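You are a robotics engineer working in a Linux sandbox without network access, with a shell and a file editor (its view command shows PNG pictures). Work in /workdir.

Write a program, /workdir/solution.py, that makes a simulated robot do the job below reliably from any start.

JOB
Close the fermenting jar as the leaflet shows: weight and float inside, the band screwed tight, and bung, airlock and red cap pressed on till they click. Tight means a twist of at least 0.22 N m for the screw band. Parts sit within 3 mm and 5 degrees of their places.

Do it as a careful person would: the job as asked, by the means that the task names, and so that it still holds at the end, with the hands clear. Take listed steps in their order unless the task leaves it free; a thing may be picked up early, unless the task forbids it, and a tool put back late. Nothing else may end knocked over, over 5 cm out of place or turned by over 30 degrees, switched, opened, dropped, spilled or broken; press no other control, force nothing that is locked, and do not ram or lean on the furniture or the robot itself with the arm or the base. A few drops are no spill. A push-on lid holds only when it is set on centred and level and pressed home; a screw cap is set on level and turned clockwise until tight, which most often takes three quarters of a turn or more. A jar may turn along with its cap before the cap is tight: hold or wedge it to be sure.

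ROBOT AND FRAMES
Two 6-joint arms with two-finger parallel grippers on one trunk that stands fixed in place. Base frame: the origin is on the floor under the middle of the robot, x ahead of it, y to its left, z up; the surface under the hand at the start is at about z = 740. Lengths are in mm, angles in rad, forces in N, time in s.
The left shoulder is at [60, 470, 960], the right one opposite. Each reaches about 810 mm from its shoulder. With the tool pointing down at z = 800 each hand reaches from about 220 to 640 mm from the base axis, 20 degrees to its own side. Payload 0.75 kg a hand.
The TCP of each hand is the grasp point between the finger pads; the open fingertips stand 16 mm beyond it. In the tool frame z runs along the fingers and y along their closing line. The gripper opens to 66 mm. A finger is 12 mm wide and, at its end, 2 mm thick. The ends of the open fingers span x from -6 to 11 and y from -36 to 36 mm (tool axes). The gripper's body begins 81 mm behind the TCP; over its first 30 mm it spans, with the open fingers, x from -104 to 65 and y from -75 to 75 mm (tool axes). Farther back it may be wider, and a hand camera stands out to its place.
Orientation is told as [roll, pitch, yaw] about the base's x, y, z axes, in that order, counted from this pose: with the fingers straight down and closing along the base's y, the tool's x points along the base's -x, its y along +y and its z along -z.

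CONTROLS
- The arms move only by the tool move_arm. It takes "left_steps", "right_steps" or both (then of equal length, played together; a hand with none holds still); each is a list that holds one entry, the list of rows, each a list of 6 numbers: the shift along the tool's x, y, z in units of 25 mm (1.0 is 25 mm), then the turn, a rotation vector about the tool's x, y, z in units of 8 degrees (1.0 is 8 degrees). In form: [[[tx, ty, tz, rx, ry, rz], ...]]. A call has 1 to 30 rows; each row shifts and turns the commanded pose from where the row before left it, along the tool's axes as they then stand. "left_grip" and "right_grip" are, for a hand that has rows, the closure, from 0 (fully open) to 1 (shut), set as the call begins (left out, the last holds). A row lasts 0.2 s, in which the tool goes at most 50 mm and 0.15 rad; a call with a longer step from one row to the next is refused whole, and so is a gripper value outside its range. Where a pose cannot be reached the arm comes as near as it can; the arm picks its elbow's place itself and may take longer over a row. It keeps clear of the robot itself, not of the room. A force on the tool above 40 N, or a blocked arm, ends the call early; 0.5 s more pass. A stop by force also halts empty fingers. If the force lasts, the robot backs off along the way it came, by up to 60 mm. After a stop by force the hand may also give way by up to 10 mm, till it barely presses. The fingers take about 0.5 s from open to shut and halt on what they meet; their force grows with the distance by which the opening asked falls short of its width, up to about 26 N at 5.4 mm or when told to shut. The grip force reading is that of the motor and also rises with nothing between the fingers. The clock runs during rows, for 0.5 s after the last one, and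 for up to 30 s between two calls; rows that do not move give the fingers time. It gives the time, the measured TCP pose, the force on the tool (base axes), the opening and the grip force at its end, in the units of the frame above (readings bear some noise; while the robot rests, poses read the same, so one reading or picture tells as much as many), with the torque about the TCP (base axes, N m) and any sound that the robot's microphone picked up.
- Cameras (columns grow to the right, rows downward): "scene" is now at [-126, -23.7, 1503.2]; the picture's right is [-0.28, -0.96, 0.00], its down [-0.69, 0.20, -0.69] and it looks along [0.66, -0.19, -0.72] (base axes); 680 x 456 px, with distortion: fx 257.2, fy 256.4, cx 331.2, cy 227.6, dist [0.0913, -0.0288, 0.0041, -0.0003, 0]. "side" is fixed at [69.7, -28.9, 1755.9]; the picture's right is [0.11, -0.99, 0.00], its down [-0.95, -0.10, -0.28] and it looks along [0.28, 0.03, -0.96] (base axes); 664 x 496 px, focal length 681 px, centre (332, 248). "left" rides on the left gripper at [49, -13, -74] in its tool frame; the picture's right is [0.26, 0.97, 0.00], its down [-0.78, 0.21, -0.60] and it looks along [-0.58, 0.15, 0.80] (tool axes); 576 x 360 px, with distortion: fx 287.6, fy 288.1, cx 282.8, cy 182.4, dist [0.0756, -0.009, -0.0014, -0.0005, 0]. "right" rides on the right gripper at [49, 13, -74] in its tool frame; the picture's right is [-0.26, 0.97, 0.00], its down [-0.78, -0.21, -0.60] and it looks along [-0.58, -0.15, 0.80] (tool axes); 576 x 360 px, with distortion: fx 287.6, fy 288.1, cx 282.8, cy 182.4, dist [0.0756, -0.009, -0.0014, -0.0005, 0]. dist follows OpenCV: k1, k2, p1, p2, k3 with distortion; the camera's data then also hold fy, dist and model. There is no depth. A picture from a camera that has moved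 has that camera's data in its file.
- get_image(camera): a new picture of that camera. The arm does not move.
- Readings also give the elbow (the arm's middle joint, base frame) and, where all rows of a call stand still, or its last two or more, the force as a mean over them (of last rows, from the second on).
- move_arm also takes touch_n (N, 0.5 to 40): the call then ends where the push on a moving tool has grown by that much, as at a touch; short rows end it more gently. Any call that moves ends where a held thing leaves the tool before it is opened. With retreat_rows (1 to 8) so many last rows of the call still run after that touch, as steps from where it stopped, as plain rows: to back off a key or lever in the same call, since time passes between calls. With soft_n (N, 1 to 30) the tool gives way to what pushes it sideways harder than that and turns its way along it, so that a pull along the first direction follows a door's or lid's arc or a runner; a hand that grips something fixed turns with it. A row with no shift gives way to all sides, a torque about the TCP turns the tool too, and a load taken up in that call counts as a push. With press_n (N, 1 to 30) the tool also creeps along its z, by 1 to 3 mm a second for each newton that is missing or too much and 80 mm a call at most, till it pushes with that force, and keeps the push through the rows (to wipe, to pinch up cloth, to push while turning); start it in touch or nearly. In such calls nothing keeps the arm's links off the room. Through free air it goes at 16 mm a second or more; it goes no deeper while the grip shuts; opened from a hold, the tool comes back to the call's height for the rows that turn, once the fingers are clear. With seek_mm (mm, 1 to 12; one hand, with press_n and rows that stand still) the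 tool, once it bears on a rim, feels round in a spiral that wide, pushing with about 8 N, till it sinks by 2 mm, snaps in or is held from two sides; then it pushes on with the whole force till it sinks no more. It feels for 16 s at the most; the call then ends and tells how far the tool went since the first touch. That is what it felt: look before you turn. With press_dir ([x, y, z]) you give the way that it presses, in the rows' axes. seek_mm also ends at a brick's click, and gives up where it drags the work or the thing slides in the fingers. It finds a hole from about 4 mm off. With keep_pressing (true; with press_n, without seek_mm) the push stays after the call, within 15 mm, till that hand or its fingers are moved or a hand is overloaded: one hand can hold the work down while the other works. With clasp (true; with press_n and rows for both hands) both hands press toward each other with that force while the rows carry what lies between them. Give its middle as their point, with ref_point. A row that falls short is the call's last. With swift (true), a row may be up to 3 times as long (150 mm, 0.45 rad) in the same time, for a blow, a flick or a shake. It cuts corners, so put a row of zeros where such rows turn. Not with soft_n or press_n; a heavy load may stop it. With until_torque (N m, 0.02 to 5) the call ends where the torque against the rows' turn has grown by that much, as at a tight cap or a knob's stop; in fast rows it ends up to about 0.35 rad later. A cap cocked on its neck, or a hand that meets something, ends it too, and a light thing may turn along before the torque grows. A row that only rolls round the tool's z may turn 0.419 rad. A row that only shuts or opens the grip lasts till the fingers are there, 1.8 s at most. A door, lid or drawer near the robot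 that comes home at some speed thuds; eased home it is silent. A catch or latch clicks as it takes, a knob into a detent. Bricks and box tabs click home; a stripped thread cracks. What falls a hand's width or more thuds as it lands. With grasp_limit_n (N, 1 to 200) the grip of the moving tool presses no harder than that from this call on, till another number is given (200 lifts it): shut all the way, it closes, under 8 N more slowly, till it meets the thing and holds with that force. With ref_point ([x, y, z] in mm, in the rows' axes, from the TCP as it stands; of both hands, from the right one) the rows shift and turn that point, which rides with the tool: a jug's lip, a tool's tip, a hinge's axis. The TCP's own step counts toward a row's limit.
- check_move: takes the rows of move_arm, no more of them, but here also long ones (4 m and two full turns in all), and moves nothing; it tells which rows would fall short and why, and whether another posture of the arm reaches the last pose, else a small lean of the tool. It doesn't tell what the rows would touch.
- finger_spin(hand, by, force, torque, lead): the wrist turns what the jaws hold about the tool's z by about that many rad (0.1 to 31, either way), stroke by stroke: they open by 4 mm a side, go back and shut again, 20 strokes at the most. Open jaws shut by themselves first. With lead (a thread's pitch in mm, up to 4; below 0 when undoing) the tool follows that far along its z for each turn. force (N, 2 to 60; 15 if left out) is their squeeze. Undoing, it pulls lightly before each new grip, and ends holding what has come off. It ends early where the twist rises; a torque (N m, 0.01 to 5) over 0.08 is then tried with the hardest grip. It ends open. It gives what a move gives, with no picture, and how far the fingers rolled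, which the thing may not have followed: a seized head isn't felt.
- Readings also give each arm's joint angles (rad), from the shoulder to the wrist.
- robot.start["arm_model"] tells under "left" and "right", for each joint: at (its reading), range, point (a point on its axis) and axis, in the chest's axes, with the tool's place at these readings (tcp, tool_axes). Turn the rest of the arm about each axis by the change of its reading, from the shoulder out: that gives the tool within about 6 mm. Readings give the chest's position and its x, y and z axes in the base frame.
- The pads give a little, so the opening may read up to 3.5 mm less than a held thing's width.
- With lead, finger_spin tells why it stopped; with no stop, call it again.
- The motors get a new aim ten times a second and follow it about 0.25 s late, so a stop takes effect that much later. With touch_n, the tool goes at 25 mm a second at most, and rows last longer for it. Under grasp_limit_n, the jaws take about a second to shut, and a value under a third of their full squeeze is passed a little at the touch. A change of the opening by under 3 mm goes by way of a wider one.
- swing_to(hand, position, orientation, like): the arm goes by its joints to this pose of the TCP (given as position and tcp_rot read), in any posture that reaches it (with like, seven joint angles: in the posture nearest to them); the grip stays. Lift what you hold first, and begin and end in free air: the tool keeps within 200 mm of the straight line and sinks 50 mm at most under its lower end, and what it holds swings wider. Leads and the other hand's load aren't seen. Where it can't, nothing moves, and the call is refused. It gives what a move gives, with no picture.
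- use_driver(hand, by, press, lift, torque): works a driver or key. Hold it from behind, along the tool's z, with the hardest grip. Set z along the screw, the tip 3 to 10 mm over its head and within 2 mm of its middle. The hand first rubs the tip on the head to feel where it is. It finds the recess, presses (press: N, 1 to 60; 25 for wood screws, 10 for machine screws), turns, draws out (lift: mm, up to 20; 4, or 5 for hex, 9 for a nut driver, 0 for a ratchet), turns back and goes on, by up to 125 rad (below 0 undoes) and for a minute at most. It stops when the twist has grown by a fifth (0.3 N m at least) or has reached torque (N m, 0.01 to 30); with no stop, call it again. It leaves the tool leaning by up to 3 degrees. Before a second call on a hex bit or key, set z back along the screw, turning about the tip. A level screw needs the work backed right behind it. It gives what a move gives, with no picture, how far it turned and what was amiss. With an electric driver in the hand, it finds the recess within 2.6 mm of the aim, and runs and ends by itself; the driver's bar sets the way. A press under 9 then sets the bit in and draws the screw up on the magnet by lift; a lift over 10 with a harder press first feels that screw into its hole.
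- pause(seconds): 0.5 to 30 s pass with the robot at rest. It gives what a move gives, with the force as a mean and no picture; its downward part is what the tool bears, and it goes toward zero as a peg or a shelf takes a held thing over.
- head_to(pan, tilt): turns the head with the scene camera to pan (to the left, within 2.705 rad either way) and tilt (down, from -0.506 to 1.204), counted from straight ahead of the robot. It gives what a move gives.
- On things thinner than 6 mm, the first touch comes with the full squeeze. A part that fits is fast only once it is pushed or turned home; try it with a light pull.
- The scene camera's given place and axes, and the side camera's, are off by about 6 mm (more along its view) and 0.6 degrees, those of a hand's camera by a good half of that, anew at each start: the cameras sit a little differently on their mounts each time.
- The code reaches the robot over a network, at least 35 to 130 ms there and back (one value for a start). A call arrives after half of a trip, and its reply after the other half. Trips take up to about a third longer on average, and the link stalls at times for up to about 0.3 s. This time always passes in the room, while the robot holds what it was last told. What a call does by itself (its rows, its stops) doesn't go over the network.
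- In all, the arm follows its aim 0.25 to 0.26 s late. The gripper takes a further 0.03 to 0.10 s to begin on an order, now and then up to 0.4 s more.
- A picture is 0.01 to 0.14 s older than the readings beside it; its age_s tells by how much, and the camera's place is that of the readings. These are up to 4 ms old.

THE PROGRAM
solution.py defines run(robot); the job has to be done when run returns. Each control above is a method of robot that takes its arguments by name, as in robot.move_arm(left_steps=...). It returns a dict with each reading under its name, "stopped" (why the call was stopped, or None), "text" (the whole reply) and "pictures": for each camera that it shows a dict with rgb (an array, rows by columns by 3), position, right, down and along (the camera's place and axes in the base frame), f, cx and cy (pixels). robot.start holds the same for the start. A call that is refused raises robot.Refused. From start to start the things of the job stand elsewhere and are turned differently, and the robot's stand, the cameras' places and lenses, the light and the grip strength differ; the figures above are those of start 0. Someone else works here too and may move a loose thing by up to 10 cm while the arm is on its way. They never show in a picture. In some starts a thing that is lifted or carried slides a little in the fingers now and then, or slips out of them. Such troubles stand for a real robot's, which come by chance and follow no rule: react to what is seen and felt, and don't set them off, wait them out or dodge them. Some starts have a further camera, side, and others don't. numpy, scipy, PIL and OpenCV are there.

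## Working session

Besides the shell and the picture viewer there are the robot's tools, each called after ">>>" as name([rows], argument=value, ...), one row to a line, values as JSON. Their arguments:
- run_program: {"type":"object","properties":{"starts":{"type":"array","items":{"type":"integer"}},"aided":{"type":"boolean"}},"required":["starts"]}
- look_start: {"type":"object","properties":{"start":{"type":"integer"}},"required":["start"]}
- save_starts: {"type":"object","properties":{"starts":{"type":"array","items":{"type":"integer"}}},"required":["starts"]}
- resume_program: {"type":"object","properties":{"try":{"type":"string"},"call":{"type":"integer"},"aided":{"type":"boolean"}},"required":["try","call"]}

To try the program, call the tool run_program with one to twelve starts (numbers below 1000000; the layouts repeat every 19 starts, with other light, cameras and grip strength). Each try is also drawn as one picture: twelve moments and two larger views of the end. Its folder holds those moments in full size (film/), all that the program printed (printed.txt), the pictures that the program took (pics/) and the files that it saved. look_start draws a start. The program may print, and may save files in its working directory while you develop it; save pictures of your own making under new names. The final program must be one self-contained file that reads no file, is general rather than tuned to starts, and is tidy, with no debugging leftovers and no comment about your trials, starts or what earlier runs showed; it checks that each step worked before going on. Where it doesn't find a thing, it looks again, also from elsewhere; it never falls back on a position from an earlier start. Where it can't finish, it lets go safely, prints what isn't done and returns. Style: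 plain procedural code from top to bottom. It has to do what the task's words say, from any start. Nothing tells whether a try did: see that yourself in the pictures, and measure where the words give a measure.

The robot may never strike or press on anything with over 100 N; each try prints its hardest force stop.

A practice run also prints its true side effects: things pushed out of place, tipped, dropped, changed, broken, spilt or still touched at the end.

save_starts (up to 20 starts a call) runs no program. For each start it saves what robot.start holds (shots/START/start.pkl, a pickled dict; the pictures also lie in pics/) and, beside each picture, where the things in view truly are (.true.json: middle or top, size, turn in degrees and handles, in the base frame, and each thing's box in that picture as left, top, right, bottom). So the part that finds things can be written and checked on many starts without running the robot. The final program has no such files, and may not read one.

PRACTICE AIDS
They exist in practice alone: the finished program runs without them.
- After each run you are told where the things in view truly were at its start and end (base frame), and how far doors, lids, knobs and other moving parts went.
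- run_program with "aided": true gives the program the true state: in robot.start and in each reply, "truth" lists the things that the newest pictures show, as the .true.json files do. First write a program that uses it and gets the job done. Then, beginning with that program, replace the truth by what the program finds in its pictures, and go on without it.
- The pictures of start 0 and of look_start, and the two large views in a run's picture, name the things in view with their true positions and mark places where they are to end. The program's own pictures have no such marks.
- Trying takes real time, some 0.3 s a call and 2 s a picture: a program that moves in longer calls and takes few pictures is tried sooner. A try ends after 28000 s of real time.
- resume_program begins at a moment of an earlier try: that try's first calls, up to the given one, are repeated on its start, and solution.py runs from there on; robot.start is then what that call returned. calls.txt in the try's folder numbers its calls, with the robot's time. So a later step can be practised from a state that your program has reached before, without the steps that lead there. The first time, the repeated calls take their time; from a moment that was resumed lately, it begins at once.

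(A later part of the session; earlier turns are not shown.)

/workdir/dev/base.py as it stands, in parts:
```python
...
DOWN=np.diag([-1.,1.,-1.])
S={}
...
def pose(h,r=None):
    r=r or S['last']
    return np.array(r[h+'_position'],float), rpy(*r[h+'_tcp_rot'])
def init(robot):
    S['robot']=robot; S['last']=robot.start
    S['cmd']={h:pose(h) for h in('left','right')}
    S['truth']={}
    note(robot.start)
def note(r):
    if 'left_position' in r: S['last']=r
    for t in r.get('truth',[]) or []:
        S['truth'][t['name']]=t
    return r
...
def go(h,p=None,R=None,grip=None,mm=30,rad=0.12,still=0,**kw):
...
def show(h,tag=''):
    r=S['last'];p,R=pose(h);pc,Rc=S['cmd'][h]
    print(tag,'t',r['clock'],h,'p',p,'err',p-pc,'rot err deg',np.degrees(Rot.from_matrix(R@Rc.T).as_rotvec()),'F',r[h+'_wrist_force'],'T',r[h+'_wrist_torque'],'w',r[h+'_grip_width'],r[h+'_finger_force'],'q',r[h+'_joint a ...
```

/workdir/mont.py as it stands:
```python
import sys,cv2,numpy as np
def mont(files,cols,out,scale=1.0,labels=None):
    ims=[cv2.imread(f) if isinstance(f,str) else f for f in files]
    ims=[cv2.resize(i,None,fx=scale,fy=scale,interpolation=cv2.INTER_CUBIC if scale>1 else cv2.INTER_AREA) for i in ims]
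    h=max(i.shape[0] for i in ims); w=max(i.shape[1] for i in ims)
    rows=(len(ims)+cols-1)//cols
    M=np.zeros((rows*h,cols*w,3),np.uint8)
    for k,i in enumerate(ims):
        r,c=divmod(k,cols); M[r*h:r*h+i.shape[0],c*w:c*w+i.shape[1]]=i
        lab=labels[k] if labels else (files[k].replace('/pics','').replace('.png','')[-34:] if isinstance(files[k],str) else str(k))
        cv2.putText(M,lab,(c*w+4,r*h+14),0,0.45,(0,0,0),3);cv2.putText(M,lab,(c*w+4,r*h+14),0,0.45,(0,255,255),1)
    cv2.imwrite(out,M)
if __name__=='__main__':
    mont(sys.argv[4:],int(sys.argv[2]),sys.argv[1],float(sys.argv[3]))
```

View /workdir/v/a.png

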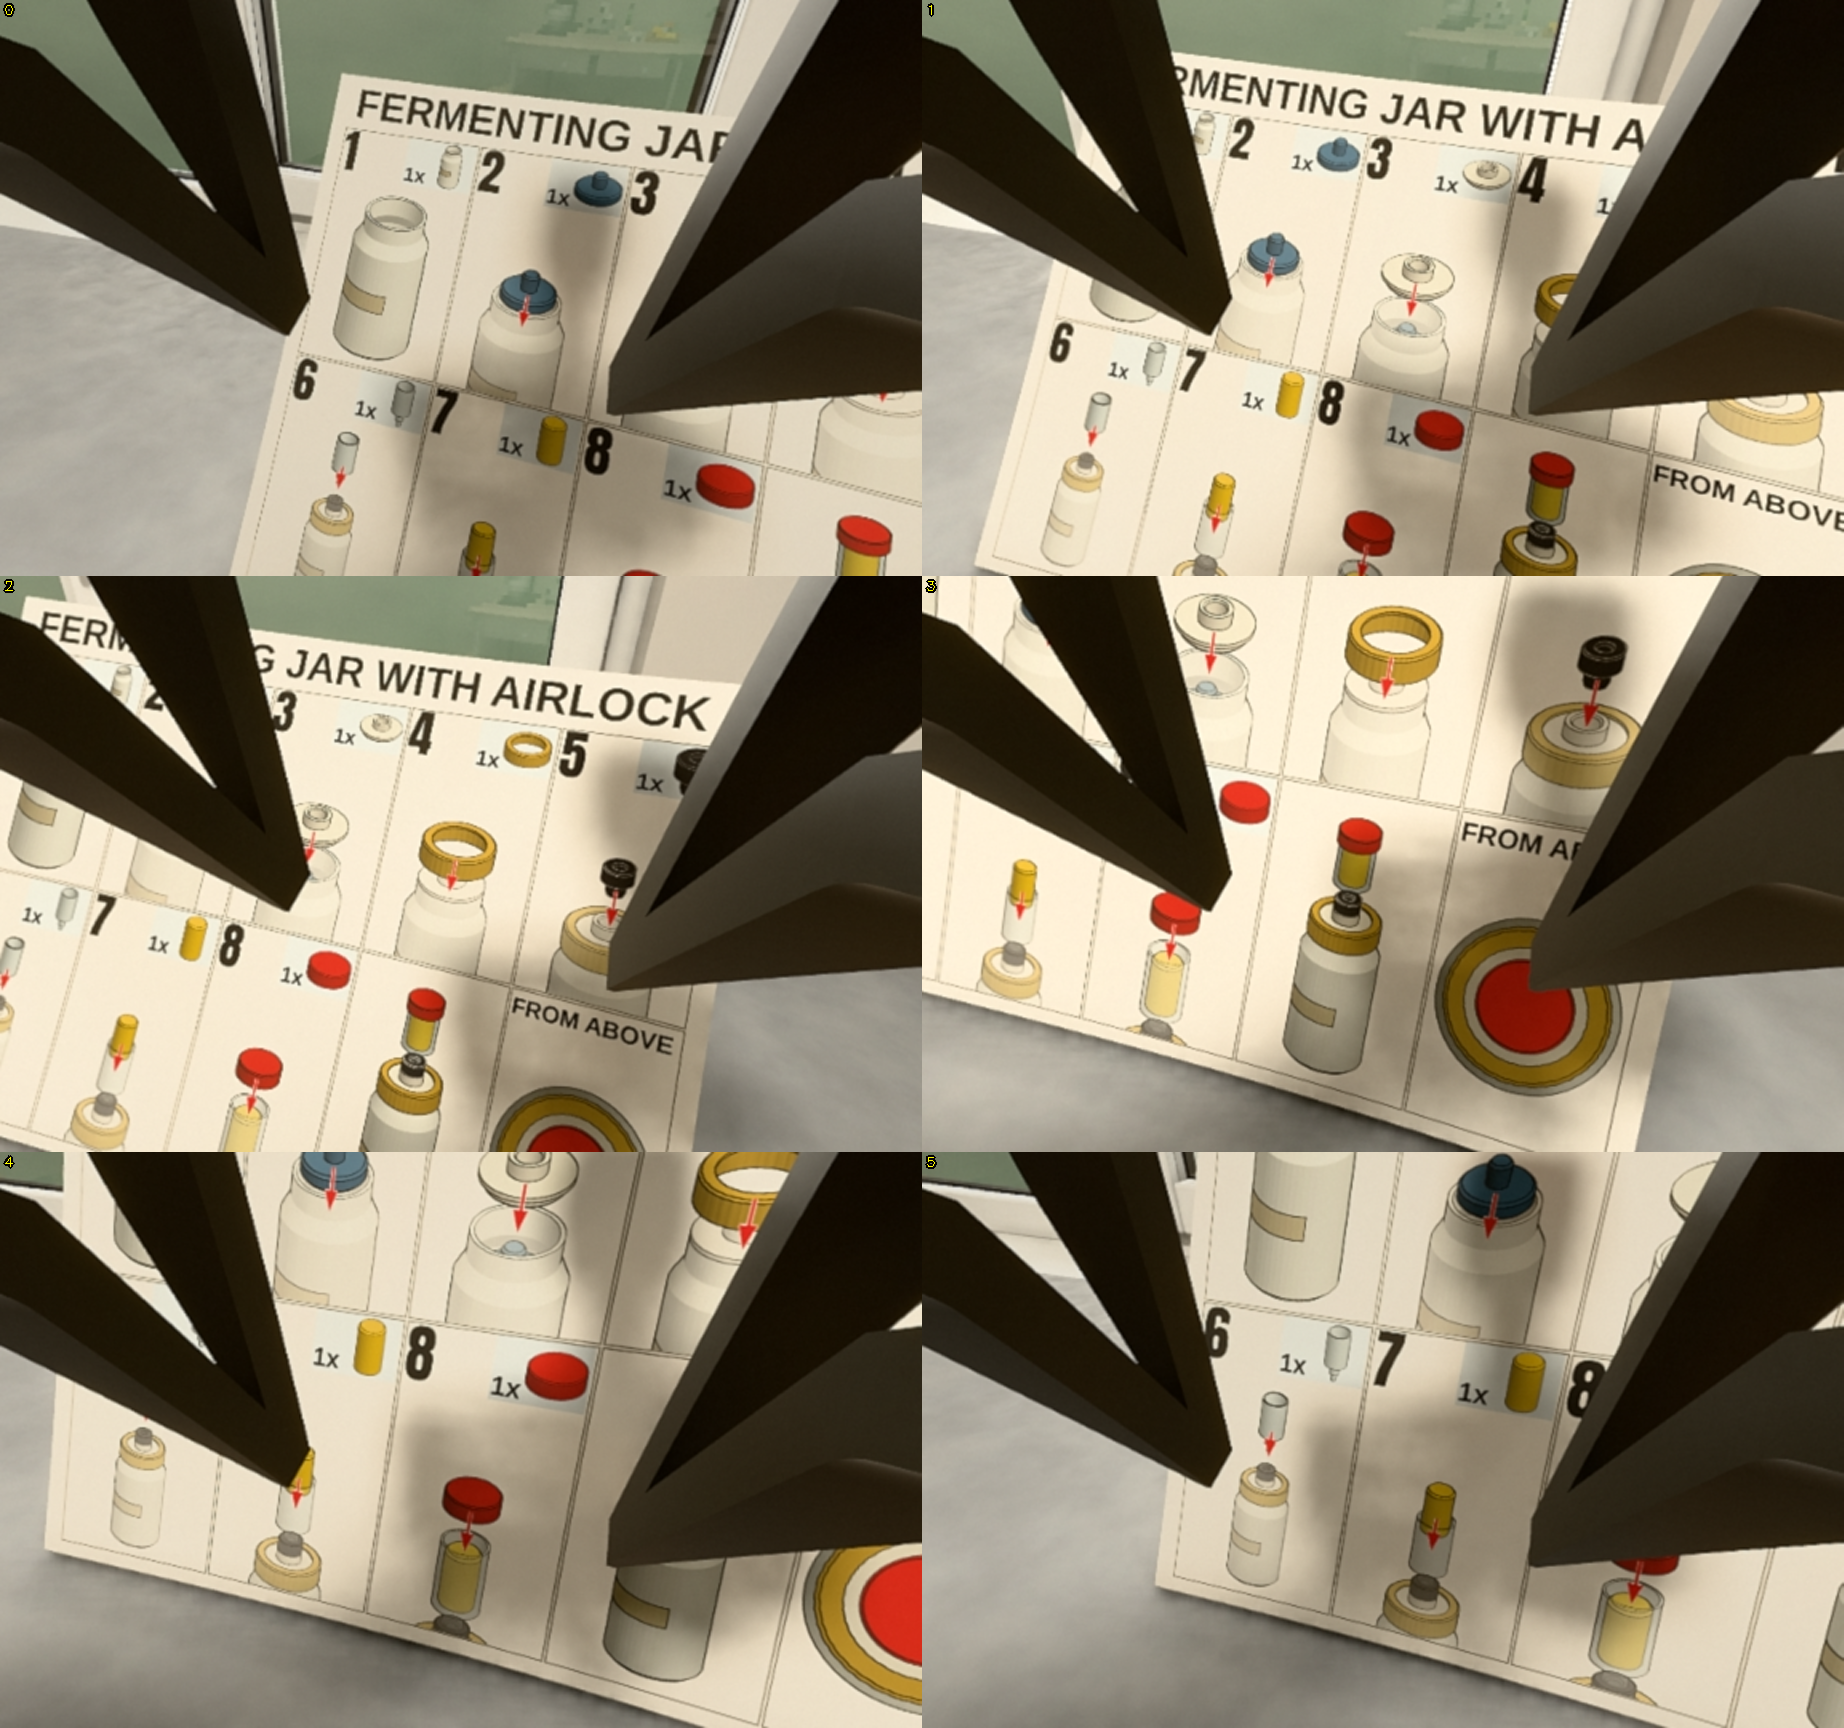

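View /workdir/v/b.png

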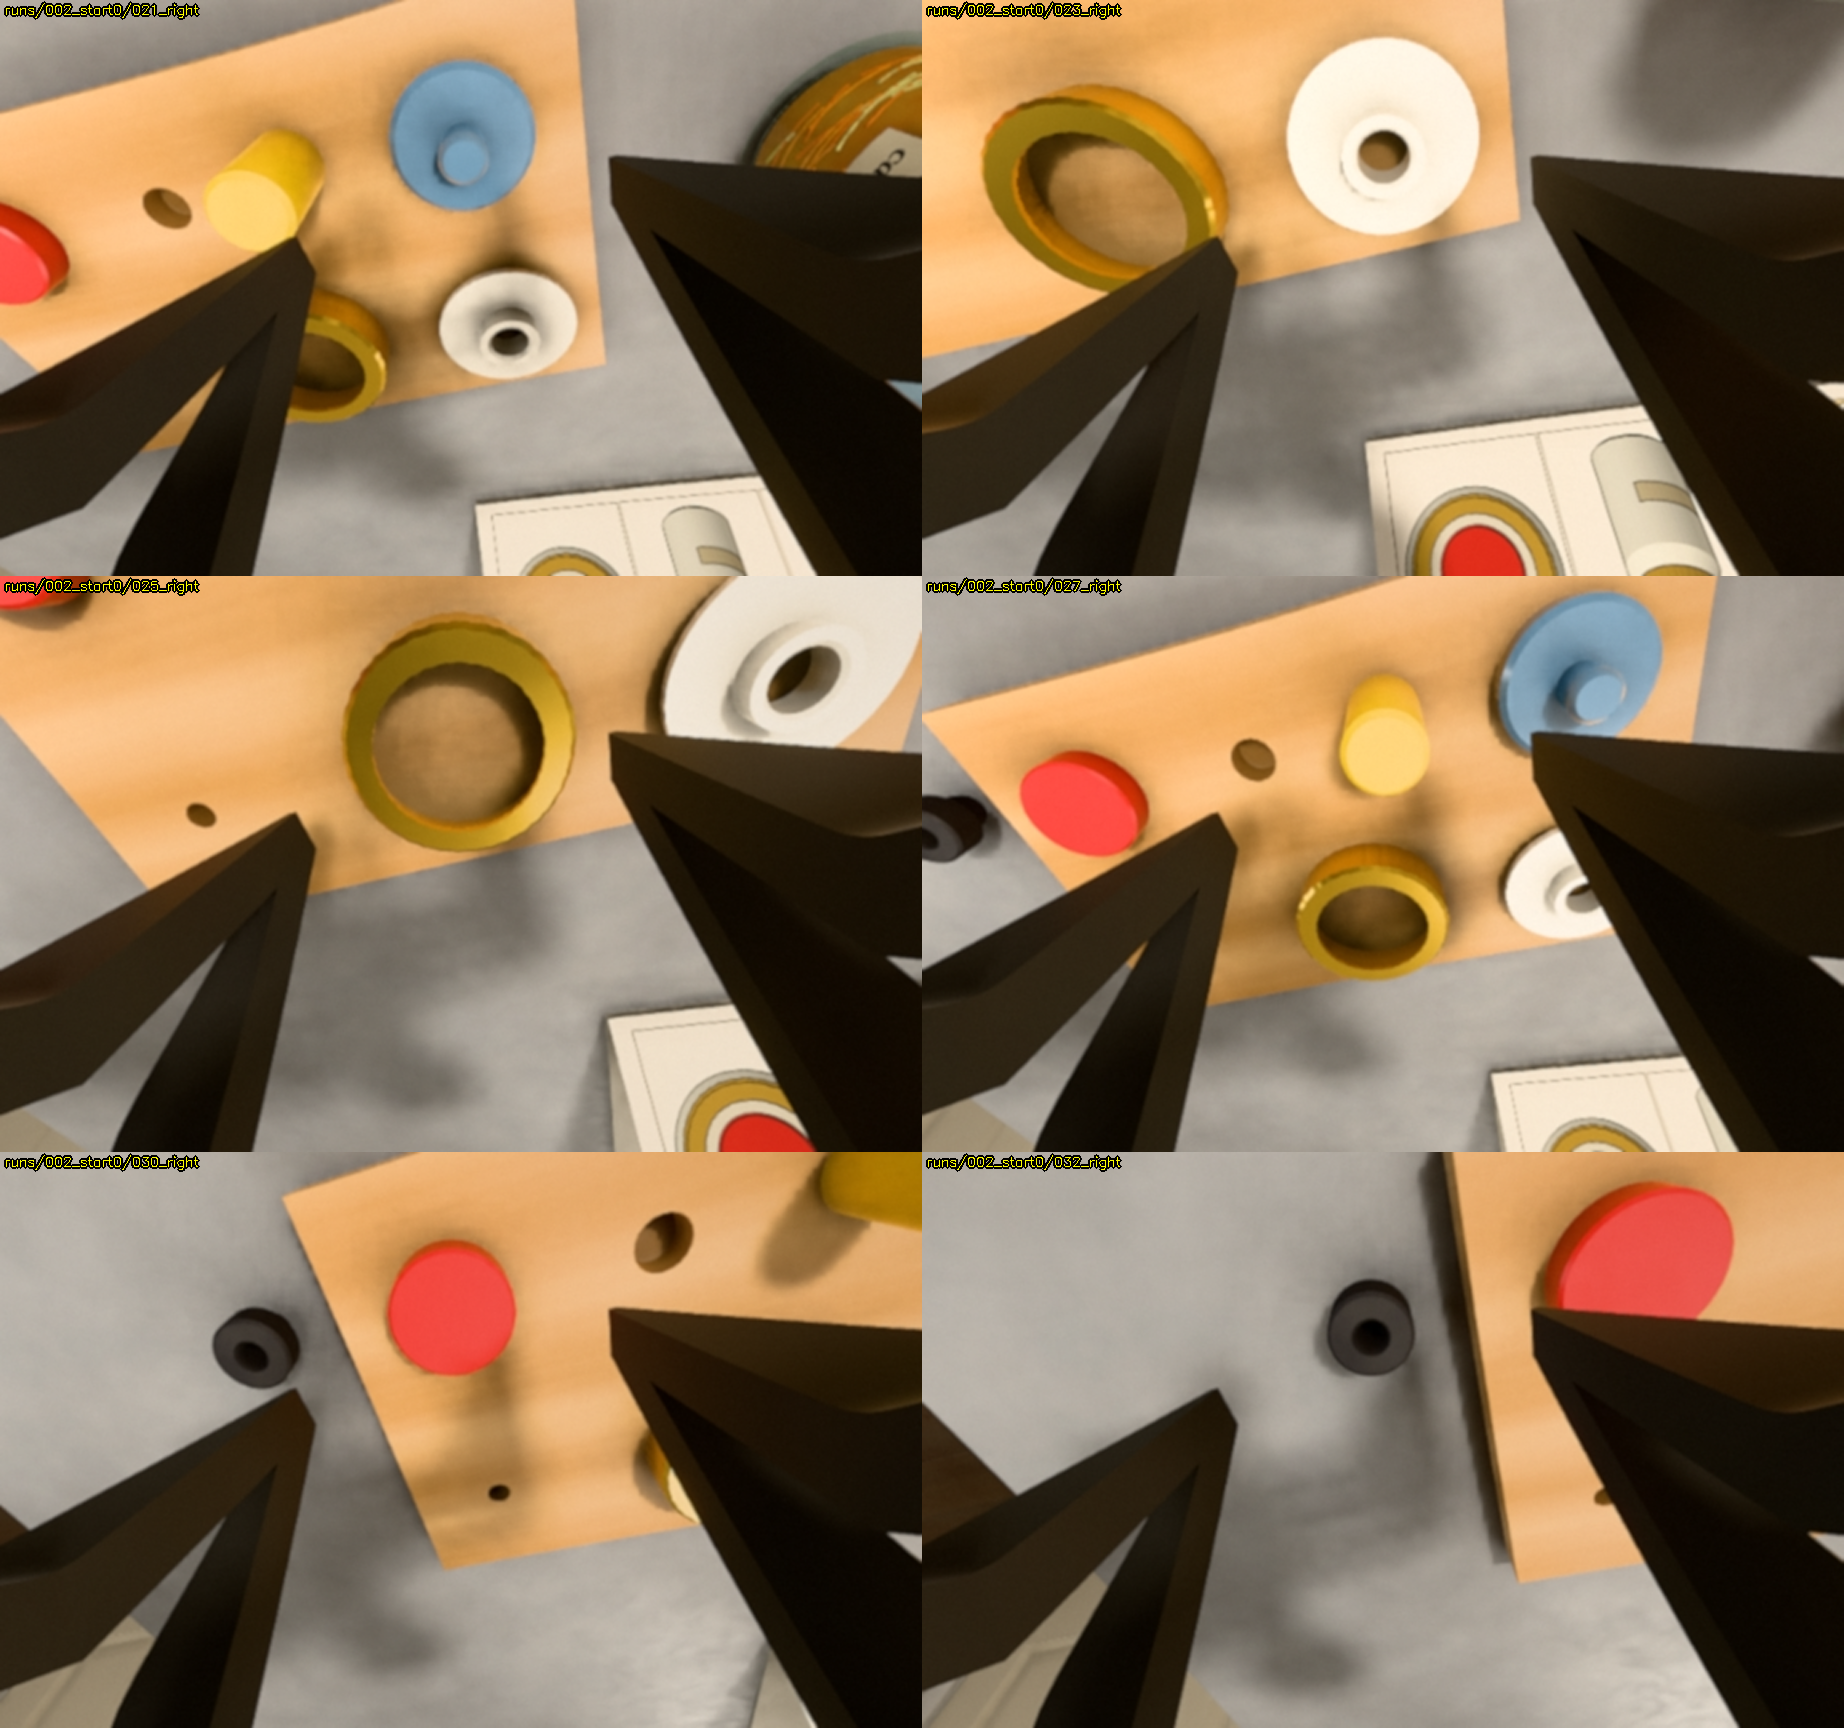

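```bash
cd /workdir
cat > dev/kin.py <<'E'
SIDE={'left':-1.,'right':1.}
L1,L2,L3,KINK=305.9,300.,199.8,0.196
def rot(ax,a):
    c,s=np.cos(a),np.sin(a)
    return np.array({'x':[[1,0,0],[0,c,-s],[0,s,c]],'y':[[c,0,s],[0,1,0],[-s,0,c]],'z':[[c,-s,0],[s,c,0],[0,0,1]]}[ax])
FL=np.array([[0,0,1.],[0,1,0],[-1,0,0]])
def shoulder(h): return np.array([60.,-470*SIDE[h],960.])
def fk(h,q,full=False):
    s=SIDE[h];p=shoulder(h);P=[p,p]
    R=rot('z',s*q[0]);A=[s*R[:,2],R[:,1]]
    R=R@rot('y',q[1]);p=p+R@[L1*np.sin(KINK),0,L1*np.cos(KINK)];P+=[p,p]
    R=R@rot('y',q[2]-np.pi/2);A+=[R[:,1],s*R[:,0]]
    p=p+R[:,0]*L2;P+=[p,p]
    R=R@rot('x',s*q[3]);A.append(R[:,1])
    R=R@rot('y',q[4]);A.append(s*R[:,0])
    R=R@rot('x',s*q[5]);p=p+R[:,0]*L3
    if full:
        A=np.array(A);P=np.array(P)
        return p,R@FL,np.vstack([np.cross(A,p-P).T,A.T]),A,P
    return p,R@FL
def ik(h,p,R):
    s=SIDE[h];w=p-R[:,2]*L3-shoulder(h)
    a=np.arctan2(w[1],w[0]);r=np.hypot(w[0],w[1]);d=np.linalg.norm(w)
    b=np.arccos(np.clip((d*d-L1*L1-L2*L2)/(2*L1*L2),-1,1))
    q1=np.arctan2(r,w[2])-np.arctan2(L2*np.sin(b),L1+L2*np.cos(b))-KINK;q2=b+KINK
    M=(rot('z',a)@rot('y',q1+q2-np.pi/2)).T@R@FL.T
    return np.array([s*a,q1,q2,s*np.arctan2(M[1,0],-M[2,0]),np.arccos(np.clip(M[0,0],-1,1)),s*np.arctan2(M[0,1],M[0,2])])
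def lean(az,tilt,roll=0.):
    return rot('z',az)@rot('y',-tilt)@DOWN@rot('z',roll)
def azim(h,p):
    d=np.array(p)[:2]-shoulder(h)[:2];return np.arctan2(d[1],d[0])
E
cat > /tmp/t.py <<'E'
exec(open('dev/base.py').read());exec(open('dev/kin.py').read())
for i in range(6):
    s=pickle.load(open(f'shots/{i}/start.pkl','rb'))
    for h in SIDE:
        q=np.delete(s[h+'_joint angles'],2);p,R=pose(h,s);p2,R2=fk(h,q)
        c=s['pictures'][h]
        print(h,p2-p,np.degrees(Rot.from_matrix(R2@R.T).as_rotvec()),(ik(h,p,R)-q)*1000, R.T@(c['position']-p), (R.T@c['along']).round(4).tolist(),(R.T@c['right']).round(4).tolist())
E
python3 /tmp/t.py
```

```text
left [-0.15 -0.28  0.34] [-0.05 -0.02  0.  ] [-0.62 -0.06  1.23 -0.34 -0.37 -0.73] [ 47.91 -12.48 -73.81] [-0.5785, 0.152, 0.8014] [0.2566, 0.9665, 0.0018]
right [-0.06  0.18 -0.03] [0.02 0.04 0.11] [-0.   -0.53  0.69 -0.77 -0.38  2.  ] [ 46.99  11.08 -75.1 ] [-0.5775, -0.1541, 0.8017] [-0.2573, 0.9663, 0.0005]
left [ 0.   -0.27 -0.24] [ 0.    0.15 -0.12] [ 0.59 -1.94  1.75 -1.99 -1.59  2.53] [ 49.21 -13.11 -73.67] [-0.5767, 0.1523, 0.8026] [0.2548, 0.9671, -0.0004]
right [ 0.07 -0.26  0.23] [0.02 0.08 0.05] [ 0.92  0.26  0.35 -1.25 -1.18  1.85] [ 49.27  14.59 -75.44] [-0.5766, -0.1537, 0.8025] [-0.2575, 0.9662, 0.0001]
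left [-0.29  0.11 -0.3 ] [ 0.06 -0.02  0.  ] [-0.85  0.51 -1.77  0.82  0.47 -0.78] [ 47.72 -12.72 -73.36] [-0.5757, 0.1523, 0.8034] [0.257, 0.9664, 0.001]
right [-0.28  0.22  0.3 ] [0.02 0.07 0.11] [-0.26 -0.58  1.81 -1.24 -1.61  1.59] [ 48.82  11.01 -75.48] [-0.576, -0.1537, 0.8029] [-0.2542, 0.9671, 0.0028]
left [ 0.18  0.16 -0.52] [0.02 0.03 0.06] [ 0.65 -0.49 -1.04 -0.2   0.93 -0.41] [ 49.25 -13.56 -73.76] [-0.5767, 0.1514, 0.8028] [0.2574, 0.9662, 0.0027]
right [0.15 0.13 0.1 ] [0.07 0.02 0.13] [ 0.6  -0.08  0.47 -0.9   0.47  2.76] [ 50.11  13.77 -75.09] [-0.5767, -0.1529, 0.8025] [-0.2543, 0.9672, 0.0017]
left [-0.04 -0.09 -0.36] [0.11 0.03 0.06] [-0.51 -1.65  1.36  0.77 -1.52 -1.61] [ 48.69 -12.11 -73.77] [-0.5766, 0.153, 0.8026] [0.2574, 0.9663, 0.0007]
right [-0.07 -0.29 -0.29] [-0.07  0.11 -0.  ] [ 0.45 -0.94  0.23  0.28 -1.61  0.43] [ 46.62  13.47 -75.13] [-0.5757, -0.1546, 0.8029] [-0.2564, 0.9665, 0.0023]
left [ 0.   -0.05 -0.47] [-0.08  0.14 -0.11] [ 1.23 -1.11 -0.21 -2.48  0.01  3.37] [ 49.66 -12.59 -73.65] [-0.5766, 0.1507, 0.803] [0.2556, 0.9668, 0.002]
right [-0.03 -0.13 -0.15] [-0.03  0.04  0.11] [ 0.25  0.04 -0.58 -0.45 -0.22  2.1 ] [ 48.35  14.79 -75.38] [-0.5762, -0.1535, 0.8028] [-0.2561, 0.9666, 0.001]
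```

```bash
cd /workdir; cat > dev/rec.py <<'E'
REC=[]
def snap(cam,tag=''):
    r=S['robot'].get_image(camera=cam);note(r)
    REC.append(dict(cam=cam,tag=tag,pic=r['pictures'][cam],last={k:v for k,v in S['last'].items() if k not in('pictures','text')},cmd=dict(S['cmd']),truth=dict(S['truth'])))
    return r['pictures'][cam]
def dump(): pickle.dump(REC,open('rec.pkl','wb'))
def park(h): go(h,[330,-430*SIDE[h],1050],lean(0.15*SIDE[h],0))
E
cat > dev/e2.py <<'E'
def run(robot):
    init(robot)
    park('left');park('right')
    snap('scene')
    rng=np.random.default_rng(1)
    pts=np.array([[290,-25,771],[370,-25,767],[285,-85,790],[365,-110,767],[290,-198,764],[250,15,758],[410,15,758],[250,-235,758],[410,-235,758]])
    for h in ('right','left'):
        p0,R0=pose(h,robot.start);c=robot.start['pictures'][h]
        cp=R0.T@(c['position']-p0);cR=R0.T@np.array([c['right'],c['down'],c['along']]).T
        L=[]
        while len(L)<26:
            p=np.array([rng.uniform(200,480),rng.uniform(-400,250),rng.uniform(950,1060)])
            R=lean(azim(h,p),rng.choice([0,0,0.3,0.6]),rng.uniform(-1.6,1.6))
            q=ik(h,p,R)
            if q[2]<0.6 or q[2]>2.4 or q[4]<0.3: continue
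            X=(pts-p-R@cp)@(R@cR);u=X[:,:2]/X[:,2:]*288+[283,182]
            ok=(u[:,0]>20)&(u[:,0]<556)&(u[:,1]>20)&((u[:,1]<95)|((u[:,0]>200)&(u[:,0]<380)&(u[:,1]<340)))
            if ok.sum()>=5: L.append((p,R))
        for p,R in L:
            go(h,p,R,still=2);show(h);snap(h,'cal')
        park(h)
    h='left'
    for tgt,d,z,t in (([335,107],90,900,0.9),([335,107],110,850,1.1),([335,107],20,930,0.3),([335,107],0,930,0.),([438,141],70,850,1.0),([438,141],20,870,0.4),([438,141],0,900,0.0)):
        a=azim(h,tgt);p=[tgt[0]-d*np.cos(a),tgt[1]-d*np.sin(a),z]
        go(h,[p[0],p[1],980],lean(a,t));go(h,p);show(h);snap(h,'geo');go(h,[p[0],p[1],980])
    park(h)
    dump()
E
cat dev/base.py dev/kin.py dev/rec.py dev/e2.py > solution.py
```

```text
(no output)
```

>>> run_program(starts=[0,19,38,57], aided=true)

```text
start 0: the program ran to its end; ended at 196 s after 138 calls; force stops 0; side effects: none; picture: runs/003_start0/film.png
truly, at the start (base frame, mm): fermenting jar middle [335.0, 107.0, 807.0], turned -3.0 degrees; pickling weight middle [290.0, -25.0, 771.0], turned -90.0 degrees; airlock lid middle [370.0, -25.0, 767.0], turned -90.0 degrees; airlock float middle [285.0, -85.0, 779.0], turned -90.0 degrees; screw band middle [365.0, -110.0, 767.0], turned -90.0 degrees; rubber bung middle [288.0, -264.0, 752.0], turned 42.0 degrees; airlock middle [438.0, 141.0, 778.0], turned -114.0 degrees; airlock cap middle [290.0, -198.0, 764.0], turned -90.0 degrees; airlock parts board middle [330.0, -110.0, 749.0], turned -90.0 degrees; fermenting jar leaflet middle [638.0, 130.0, 873.0], turned -93.0 degrees
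truly, at the end (base frame, mm): fermenting jar middle [335.0, 107.0, 807.0], turned -3.0 degrees; pickling weight middle [290.0, -25.0, 771.0], turned -90.0 degrees; airlock lid middle [370.0, -25.0, 767.0], turned -90.0 degrees; airlock float middle [285.0, -85.0, 779.0], turned -90.0 degrees; screw band middle [365.0, -110.0, 767.0], turned -90.0 degrees; rubber bung middle [288.0, -264.0, 752.0], turned 42.0 degrees; airlock middle [438.0, 141.0, 778.0], turned -114.0 degrees; airlock cap middle [290.0, -198.0, 764.0], turned -90.0 degrees; shipping label middle [445.0, 770.0, 815.0], turned -90.0 degrees; airlock parts board middle [330.0, -110.0, 749.0], turned -90.0 degrees
4 1019.3] err [ 1.34  0.42 -1.19] rot err deg [-0.06 -0.13 -0.06] F [3.5, -5.2, 3.6] T [0.22, 0.18, -0.02] w 66.0 0.0 q [1.04, -0.579, 0.0, 2.351, 0.007, 0.768, 0.15]
 t 147.2 left p [ 368.   171.1 1047.9] err [-1.78  1.68 -0.87] rot err deg [-0.1   0.1  -0.04] F [-5.9, 6.3, -2.3] T [0.01, -0.01, -0.01] w 66.0 0.1 q [0.77, 0.037, 0.0, 1.597, 0.002, 1.206, -1.567]
 t 149.6 left p [212.3  99.  962.8] err [ 1.94 -0.58  3.61] rot err deg [-0.57 -0.7  -0.19] F [-0.1, 2.0, 1.2] T [-0.2, -0.16, -0.02] w 66.0 0.1 q [1.185, 0.173, 0.0, 1.677, -0.007, 1.279, -0.463]
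 t 152.0 left p [ 296.   211.  1010.2] err [ 0.17 -0.14 -2.05] rot err deg [ 0.12  0.16 -0.03] F [4.9, -7.3, 2.1] T [0.25, 0.09, 0.0] w 66.0 0.1 q [0.831, -0.358, 0.0, 2.22, 0.0, 0.681, -1.36]
 t 154.2 left p [208.1 214.8 969.6] err [ 2.43 -0.37  2.98] rot err deg [-0.75 -0.71 -0.13] F [1.4, 0.2, 3.3] T [-0.2, -0.2, -0.05] w 66.0 0.0 q [1.047, -0.358, 0.0, 2.278, -0.002, 0.904, -0.593]
 t 158.5 left p [ 269.5  -51.7 1046. ] err [-0.08  1.34  0.92] rot err deg [ 0.12 -0.26 -0.31] F [-6.5, 16.9, -6.5] T [-0.26, -0.06, -0.05] w 66.0 0.1 q [1.19, 0.552, 0.0, 0.843, -0.003, 1.447, 1.363]
 t 166.3 left p [282.7 176.1 904.8] err [ 2.05 -2.64  4.8 ] rot err deg [-0.7  -0.31 -0.08] F [1.7, -0.7, 4.6] T [0.12, 0.05, -0.07] w 66.0 0.1 q [0.92, -0.106, 0.0, 2.59, -0.023, -0.255, 0.021]
 t 170.1 left p [271.2 192.2 852.6] err [ 2.62 -2.48  2.6 ] rot err deg [-0.81 -0.17 -0.06] F [0.5, 0.4, 5.0] T [0.08, 0.1, -0.02] w 66.0 0.2 q [0.915, 0.236, 0.0, 2.766, -0.014, -0.972, 0.009]
 t 174.7 left p [324.7 121.8 934.7] err [ 1.78 -1.14  4.7 ] rot err deg [-0.51 -0.66 -0.19] F [0.7, -0.5, 4.1] T [0.1, 0.2, 0.02] w 66.0 0.1 q [0.922, 0.145, 0.0, 1.85, -0.002, 0.833, -0.005]
 t 177.8 left p [336.2 105.  935. ] err [ 1.2 -2.   5. ] rot err deg [-0.62 -0.32 -0.26] F [1.4, -0.6, 4.5] T [0.08, 0.17, 0.0] w 66.0 0.1 q [0.922, 0.38, 0.0, 1.466, 0.002, 1.285, -0.005]
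 t 182.9 left p [388.1 184.3 855. ] err [ 2.9  -2.66  5.  ] rot err deg [-0.41 -0.33 -0.02] F [1.1, -1.7, 3.6] T [0.11, 0.17, 0.04] w 66.0 0.0 q [0.716, 0.274, 0.0, 2.428, -0.003, -0.565, 0.003]
 t 187.7 left p [425.1 151.5 874.3] err [ 2.19 -2.63  4.3 ] rot err deg [-0.54 -0.29 -0.25] F [1.9, -1.2, 3.4] T [0.1, 0.21, 0.04] w 66.0 0.1 q [0.716, 0.335, 0.0, 1.822, 0.009, 0.576, -0.012]
 t 191.7 left p [439.  139.3 904.7] err [ 1.  -1.7  4.7] rot err deg [-0.39 -0.19 -0.05] F [1.3, -0.5, 3.3] T [0.16, 0.13, 0.0] w 66.0 0.0 q [0.716, 0.569, 0.0, 1.26, 0.003, 1.307, -0.003]

start 19: the program ran to its end; ended at 198 s after 138 calls; force stops 0; side effects: none; picture: runs/003_start19/film.png
truly, at the start (base frame, mm): fermenting jar middle [335.0, 107.0, 807.0], turned -3.0 degrees; pickling weight middle [290.0, -25.0, 771.0], turned -90.0 degrees; airlock lid middle [370.0, -25.0, 767.0], turned -90.0 degrees; airlock float middle [285.0, -85.0, 779.0], turned -90.0 degrees; screw band middle [365.0, -110.0, 767.0], turned -90.0 degrees; rubber bung middle [288.0, -264.0, 752.0], turned 42.0 degrees; airlock middle [438.0, 141.0, 778.0], turned -114.0 degrees; airlock cap middle [290.0, -198.0, 764.0], turned -90.0 degrees; airlock parts board middle [330.0, -110.0, 749.0], turned -90.0 degrees; fermenting jar leaflet middle [638.0, 130.0, 873.0], turned -93.0 degrees
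truly, at the end (base frame, mm): fermenting jar middle [369.0, 193.0, 807.0], turned -2.0 degrees; pickling weight middle [290.0, -25.0, 771.0], turned -90.0 degrees; airlock lid middle [370.0, -25.0, 767.0], turned -90.0 degrees; airlock float middle [285.0, -85.0, 779.0], turned -90.0 degrees; screw band middle [365.0, -110.0, 767.0], turned -90.0 degrees; rubber bung middle [288.0, -264.0, 752.0], turned 42.0 degrees; airlock middle [438.0, 141.0, 778.0], turned -114.0 degrees; airlock cap middle [290.0, -198.0, 764.0], turned -90.0 degrees; shipping label middle [445.0, 770.0, 815.0], turned -90.0 degrees; airlock parts board middle [330.0, -110.0, 749.0], turned -90.0 degrees
217.  1020.5] err [1.54 0.02 0.01] rot err deg [-0.08 -0.46 -0.19] F [3.9, -4.8, 3.0] T [0.22, 0.2, -0.01] w 65.9 0.0 q [1.042, -0.581, 0.0, 2.349, 0.003, 0.77, 0.15]
 t 149.0 left p [ 366.2  172.3 1048.5] err [-3.58  2.88 -0.27] rot err deg [-0.39  0.05  0.25] F [-7.1, 6.3, -3.1] T [-0.02, 0.13, 0.01] w 65.9 0.1 q [0.77, 0.028, 0.0, 1.606, 0.005, 1.204, -1.564]
 t 151.5 left p [212.8  99.5 962.6] err [ 2.44 -0.08  3.41] rot err deg [-0.45 -0.66 -0.13] F [-0.6, 2.2, 1.3] T [-0.19, -0.23, -0.07] w 65.9 0.1 q [1.183, 0.173, 0.0, 1.679, -0.009, 1.278, -0.463]
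 t 154.0 left p [ 295.   210.6 1010.8] err [-0.83 -0.54 -1.45] rot err deg [0.2  0.17 0.14] F [5.3, -7.3, 2.2] T [0.22, 0.07, -0.02] w 65.9 0.0 q [0.838, -0.358, 0.0, 2.218, -0.009, 0.686, -1.346]
 t 156.2 left p [207.5 215.  970.6] err [ 1.83 -0.17  3.98] rot err deg [-0.82 -0.81 -0.22] F [1.5, -0.6, 3.1] T [-0.18, -0.21, -0.07] w 65.9 0.0 q [1.049, -0.361, 0.0, 2.276, -0.005, 0.908, -0.588]
 t 160.5 left p [ 269.9  -51.  1045.2] err [0.32 2.04 0.12] rot err deg [ 0.14 -0.37 -0.19] F [-6.7, 15.8, -6.5] T [-0.3, 0.0, -0.01] w 65.9 0.1 q [1.189, 0.548, 0.0, 0.853, -0.003, 1.44, 1.363]
 t 168.3 left p [282.  176.8 905.7] err [ 1.35 -1.94  5.7 ] rot err deg [-0.84 -0.41 -0.2 ] F [1.7, -1.3, 4.6] T [0.16, 0.04, -0.05] w 65.9 0.0 q [0.92, -0.112, 0.0, 2.595, -0.026, -0.257, 0.023]
 t 172.2 left p [269.3 192.4 852.9] err [ 0.72 -2.28  2.9 ] rot err deg [-0.21 -0.67 -0.24] F [1.4, 1.0, 4.6] T [0.13, 0.09, -0.09] w 65.9 0.1 q [0.925, 0.229, 0.0, 2.77, 0.002, -0.967, -0.009]
 t 176.8 left p [323.9 121.7 936.6] err [ 0.98 -1.24  6.6 ] rot err deg [-0.51 -0.66  0.1 ] F [1.5, -1.9, 4.1] T [0.2, 0.09, -0.01] w 65.9 0.0 q [0.923, 0.141, 0.0, 1.848, -0.003, 0.84, 0.003]
 t 180.0 left p [335.8 106.2 935. ] err [ 0.8 -0.8  5. ] rot err deg [-0.5  -0.38  0.03] F [1.2, -1.1, 4.0] T [0.11, 0.22, -0.01] w 65.9 0.0 q [0.923, 0.377, 0.0, 1.471, 0.0, 1.285, 0.0]
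 t 185.1 left p [387.  185.1 854.4] err [ 1.8  -1.86  4.4 ] rot err deg [-0.45 -0.29  0.17] F [1.4, -1.8, 4.2] T [0.12, 0.16, 0.11] w 65.9 0.1 q [0.719, 0.272, 0.0, 2.433, 0.007, -0.574, -0.002]
 t 189.9 left p [424.2 151.5 876.2] err [ 1.29 -2.63  6.2 ] rot err deg [-0.57 -0.42  0.17] F [1.0, -0.7, 4.7] T [0.09, 0.21, 0.05] w 65.9 0.0 q [0.719, 0.33, 0.0, 1.824, 0.0, 0.576, 0.005]
 t 194.0 left p [439.7 138.4 904.1] err [ 1.7 -2.6  4.1] rot err deg [-0.59 -0.24 -0.16] F [0.5, -1.2, 4.1] T [0.04, 0.21, 0.01] w 65.9 0.0 q [0.716, 0.571, 0.0, 1.258, 0.007, 1.304, -0.005]

start 38: the program ran to its end; ended at 195 s after 138 calls; force stops 0; side effects: none; picture: runs/003_start38/film.png
truly, at the start (base frame, mm): fermenting jar middle [335.0, 107.0, 807.0], turned -3.0 degrees; pickling weight middle [290.0, -25.0, 771.0], turned -90.0 degrees; airlock lid middle [370.0, -25.0, 767.0], turned -90.0 degrees; airlock float middle [285.0, -85.0, 779.0], turned -90.0 degrees; screw band middle [365.0, -110.0, 767.0], turned -90.0 degrees; rubber bung middle [288.0, -264.0, 752.0], turned 42.0 degrees; airlock middle [438.0, 141.0, 778.0], turned -114.0 degrees; airlock cap middle [290.0, -198.0, 764.0], turned -90.0 degrees; airlock parts board middle [330.0, -110.0, 749.0], turned -90.0 degrees; fermenting jar leaflet middle [638.0, 130.0, 873.0], turned -93.0 degrees
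truly, at the end (base frame, mm): fermenting jar middle [335.0, 107.0, 807.0], turned -3.0 degrees; pickling weight middle [290.0, -25.0, 771.0], turned -90.0 degrees; airlock lid middle [370.0, -25.0, 767.0], turned -90.0 degrees; airlock float middle [285.0, -85.0, 779.0], turned -90.0 degrees; screw band middle [365.0, -110.0, 767.0], turned -90.0 degrees; rubber bung middle [288.0, -264.0, 752.0], turned 42.0 degrees; airlock middle [438.0, 141.0, 778.0], turned -114.0 degrees; airlock cap middle [290.0, -198.0, 764.0], turned -90.0 degrees; shipping label middle [445.0, 770.0, 815.0], turned -90.0 degrees; airlock parts board middle [330.0, -110.0, 749.0], turned -90.0 degrees
.1] err [ 2.34  0.42 -2.39] rot err deg [ 0.23 -0.38 -0.09] F [3.7, -6.0, 3.4] T [0.24, 0.25, 0.0] w 65.9 0.1 q [1.04, -0.576, 0.0, 2.351, 0.0, 0.768, 0.152]
 t 146.1 left p [ 367.6  169.7 1048.1] err [-2.18  0.28 -0.67] rot err deg [ 0.07 -0.22  0.3 ] F [-7.4, 6.1, -4.7] T [-0.2, -0.08, 0.01] w 65.9 0.0 q [0.777, 0.04, 0.0, 1.593, -0.007, 1.208, -1.555]
 t 148.5 left p [211.7 100.2 959.5] err [1.34 0.62 0.31] rot err deg [-0.05 -0.69 -0.19] F [-0.4, 3.0, 1.3] T [-0.05, -0.1, -0.04] w 65.9 0.0 q [1.187, 0.176, 0.0, 1.684, -0.012, 1.276, -0.461]
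 t 150.9 left p [ 296.2  210.7 1009.8] err [ 0.37 -0.44 -2.45] rot err deg [0.48 0.24 0.11] F [4.8, -7.7, 1.8] T [0.31, 0.1, -0.04] w 65.9 0.0 q [0.836, -0.353, 0.0, 2.217, -0.01, 0.688, -1.347]
 t 153.1 left p [208.5 214.8 969.4] err [ 2.83 -0.37  2.78] rot err deg [-0.55 -1.01 -0.29] F [0.1, -0.7, 2.4] T [-0.19, -0.2, -0.09] w 65.9 0.0 q [1.049, -0.356, 0.0, 2.276, -0.012, 0.906, -0.588]
 t 157.4 left p [ 270.8  -52.1 1044.6] err [ 1.22  0.94 -0.48] rot err deg [ 0.46 -0.49 -0.06] F [-6.9, 17.0, -6.8] T [-0.23, -0.12, -0.04] w 65.9 0.1 q [1.19, 0.559, 0.0, 0.834, -0.01, 1.454, 1.367]
 t 165.1 left p [282.2 178.1 901.9] err [ 1.55 -0.64  1.9 ] rot err deg [-0.45 -0.64 -0.29] F [1.1, -0.6, 4.6] T [0.13, 0.05, -0.06] w 65.9 0.1 q [0.918, -0.099, 0.0, 2.601, -0.019, -0.271, 0.009]
 t 169.3 left p [272.5 193.2 851.6] err [ 3.92 -1.48  1.6 ] rot err deg [-0.21 -0.48 -0.21] F [1.2, -0.4, 4.5] T [0.12, 0.09, -0.09] w 65.9 0.0 q [0.908, 0.237, 0.0, 2.765, -0.017, -0.967, -0.003]
 t 173.9 left p [324.7 123.2 934.1] err [1.78 0.26 4.1 ] rot err deg [-0.22 -0.37  0.02] F [0.4, -0.2, 4.1] T [0.21, 0.04, -0.02] w 65.9 0.0 q [0.922, 0.145, 0.0, 1.85, -0.005, 0.838, 0.0]
 t 177.1 left p [337.5 106.2 933.2] err [ 2.5 -0.8  3.2] rot err deg [-0.31 -0.73  0.03] F [1.2, -1.0, 3.1] T [0.15, 0.15, -0.05] w 65.9 0.0 q [0.922, 0.382, 0.0, 1.47, -0.007, 1.278, 0.002]
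 t 182.3 left p [388.9 185.3 854.9] err [ 3.7  -1.66  4.9 ] rot err deg [-0.18 -0.68  0.04] F [2.5, -0.6, 4.3] T [0.18, 0.11, -0.05] w 65.9 0.0 q [0.716, 0.274, 0.0, 2.429, 0.007, -0.572, -0.012]
 t 187.0 left p [424.2 153.1 873.3] err [ 1.29 -1.03  3.3 ] rot err deg [-0.3  -0.5  -0.12] F [0.3, -0.9, 4.2] T [0.17, 0.13, -0.06] w 65.9 0.1 q [0.716, 0.333, 0.0, 1.829, -0.002, 0.571, -0.003]
 t 191.0 left p [439.8 139.7 903. ] err [ 1.8 -1.3  3. ] rot err deg [-0.41 -0.47 -0.27] F [0.3, -0.9, 2.2] T [0.21, 0.09, -0.04] w 65.9 0.0 q [0.716, 0.569, 0.0, 1.265, 0.0, 1.299, -0.005]

start 57: the program ran to its end; ended at 197 s after 138 calls; force stops 0; side effects: none; picture: runs/003_start57/film.png
truly, at the start (base frame, mm): fermenting jar middle [335.0, 107.0, 807.0], turned -3.0 degrees; pickling weight middle [290.0, -25.0, 771.0], turned -90.0 degrees; airlock lid middle [370.0, -25.0, 767.0], turned -90.0 degrees; airlock float middle [285.0, -85.0, 779.0], turned -90.0 degrees; screw band middle [365.0, -110.0, 767.0], turned -90.0 degrees; rubber bung middle [288.0, -264.0, 752.0], turned 42.0 degrees; airlock middle [438.0, 141.0, 778.0], turned -114.0 degrees; airlock cap middle [290.0, -198.0, 764.0], turned -90.0 degrees; airlock parts board middle [330.0, -110.0, 749.0], turned -90.0 degrees; fermenting jar leaflet middle [638.0, 130.0, 873.0], turned -93.0 degrees
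truly, at the end (base frame, mm): fermenting jar middle [335.0, 107.0, 807.0], turned -3.0 degrees; pickling weight middle [290.0, -25.0, 771.0], turned -90.0 degrees; airlock lid middle [370.0, -25.0, 767.0], turned -90.0 degrees; airlock float middle [285.0, -85.0, 779.0], turned -90.0 degrees; screw band middle [365.0, -110.0, 767.0], turned -90.0 degrees; rubber bung middle [288.0, -264.0, 752.0], turned 42.0 degrees; airlock middle [438.0, 141.0, 778.0], turned -114.0 degrees; airlock cap middle [290.0, -198.0, 764.0], turned -90.0 degrees; shipping label middle [445.0, 770.0, 815.0], turned -90.0 degrees; airlock parts board middle [330.0, -110.0, 749.0], turned -90.0 degrees
.1] err [ 0.64  0.02 -1.39] rot err deg [-0.01 -0.27 -0.14] F [5.2, -5.6, 2.8] T [0.11, 0.15, 0.02] w 65.9 0.1 q [1.045, -0.581, 0.0, 2.351, 0.0, 0.77, 0.159]
 t 148.3 left p [ 366.9  170.6 1048.2] err [-2.88  1.18 -0.57] rot err deg [-0.39  0.22 -0.27] F [-7.1, 6.2, -4.0] T [-0.27, -0.1, 0.02] w 65.9 0.1 q [0.77, 0.035, 0.0, 1.597, 0.009, 1.208, -1.573]
 t 150.8 left p [211.3  98.7 962.1] err [ 0.94 -0.88  2.91] rot err deg [-0.46 -0.77 -0.42] F [-0.8, 2.3, 0.9] T [-0.19, -0.16, -0.06] w 65.9 0.1 q [1.189, 0.173, 0.0, 1.681, -0.009, 1.278, -0.461]
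 t 153.2 left p [ 295.9  211.3 1009.2] err [ 0.07  0.16 -3.05] rot err deg [ 0.16  0.2  -0.15] F [5.2, -6.4, 2.5] T [0.25, 0.11, -0.05] w 65.9 0.0 q [0.829, -0.358, 0.0, 2.224, 0.003, 0.681, -1.365]
 t 155.5 left p [207.5 214.6 969.4] err [ 1.83 -0.57  2.78] rot err deg [-0.72 -0.99 -0.4 ] F [-0.2, -0.9, 3.1] T [-0.16, -0.24, -0.07] w 65.9 0.0 q [1.052, -0.36, 0.0, 2.279, -0.009, 0.902, -0.586]
 t 159.8 left p [ 269.   -52.2 1045. ] err [-0.58  0.84 -0.08] rot err deg [ 0.01 -0.28 -0.2 ] F [-6.3, 16.4, -6.7] T [-0.28, -0.05, 0.01] w 65.9 0.0 q [1.192, 0.55, 0.0, 0.85, -0.003, 1.44, 1.367]
 t 167.6 left p [282.1 177.3 903.9] err [ 1.45 -1.44  3.9 ] rot err deg [-0.64 -0.48 -0.15] F [0.2, -0.9, 4.5] T [0.07, 0.13, 0.07] w 65.9 0.1 q [0.92, -0.106, 0.0, 2.597, -0.016, -0.264, 0.012]
 t 171.5 left p [270.  192.8 851.8] err [ 1.42 -1.88  1.8 ] rot err deg [-0.69 -0.23 -0.21] F [-0.4, 0.3, 4.9] T [0.07, 0.04, 0.03] w 65.9 0.0 q [0.916, 0.237, 0.0, 2.77, -0.012, -0.977, 0.005]
 t 176.1 left p [323.5 121.6 934.7] err [ 0.58 -1.34  4.7 ] rot err deg [-0.59 -0.45 -0.15] F [1.1, -0.9, 4.4] T [0.15, 0.1, 0.0] w 65.9 0.0 q [0.923, 0.145, 0.0, 1.85, 0.002, 0.836, -0.003]
 t 179.3 left p [335.5 106.5 934.8] err [ 0.5 -0.5  4.8] rot err deg [-0.39 -0.44 -0.14] F [0.2, -0.9, 4.4] T [0.21, 0.0, 0.0] w 65.9 0.0 q [0.923, 0.377, 0.0, 1.473, -0.002, 1.281, -0.003]
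 t 184.3 left p [388.3 184.6 855.1] err [ 3.1  -2.36  5.1 ] rot err deg [-0.26 -0.3   0.13] F [-0.2, -1.2, 4.6] T [0.09, 0.13, 0.09] w 65.9 0.1 q [0.716, 0.272, 0.0, 2.428, 0.002, -0.564, -0.002]
 t 189.1 left p [424.5 152.1 875.2] err [ 1.59 -2.03  5.2 ] rot err deg [-0.53 -0.45 -0.32] F [1.0, -1.9, 3.7] T [0.18, 0.17, -0.01] w 65.9 0.0 q [0.716, 0.332, 0.0, 1.827, 0.007, 0.572, -0.012]
 t 193.1 left p [439.3 139.  904.8] err [ 1.3 -2.   4.8] rot err deg [-0.62 -0.37 -0.05] F [2.5, -1.9, 3.7] T [0.15, 0.11, 0.0] w 65.9 0.0 q [0.716, 0.565, 0.0, 1.264, 0.003, 1.3, -0.002]
```

```bash
cd /workdir; ls runs runs/003*
```

```text
runs:
002_start0
003_start0
003_start19
003_start38
003_start57

runs/003_start0:
calls.txt
film
film.png
pics
printed.txt
rec.pkl
solution.py

runs/003_start19:
calls.txt
film
film.png
pics
printed.txt
rec.pkl
solution.py

runs/003_start38:
calls.txt
film
film.png
pics
printed.txt
rec.pkl
solution.py

runs/003_start57:
calls.txt
film
film.png
pics
printed.txt
rec.pkl
solution.py
```

```bash
cd /workdir; python3 - <<'E'
import cv2,glob,pickle
from mont import mont
R=pickle.load(open('runs/003_start0/rec.pkl','rb'))
ims=[r['pic']['rgb'][::-1,::-1,::-1].copy() for r in R if r['tag']=='geo']
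mont(ims+[R[0]['pic']['rgb'][90:450,50:626,::-1].copy()],2,'v/a.png',1.4)
E
```

```text
(no output)
```

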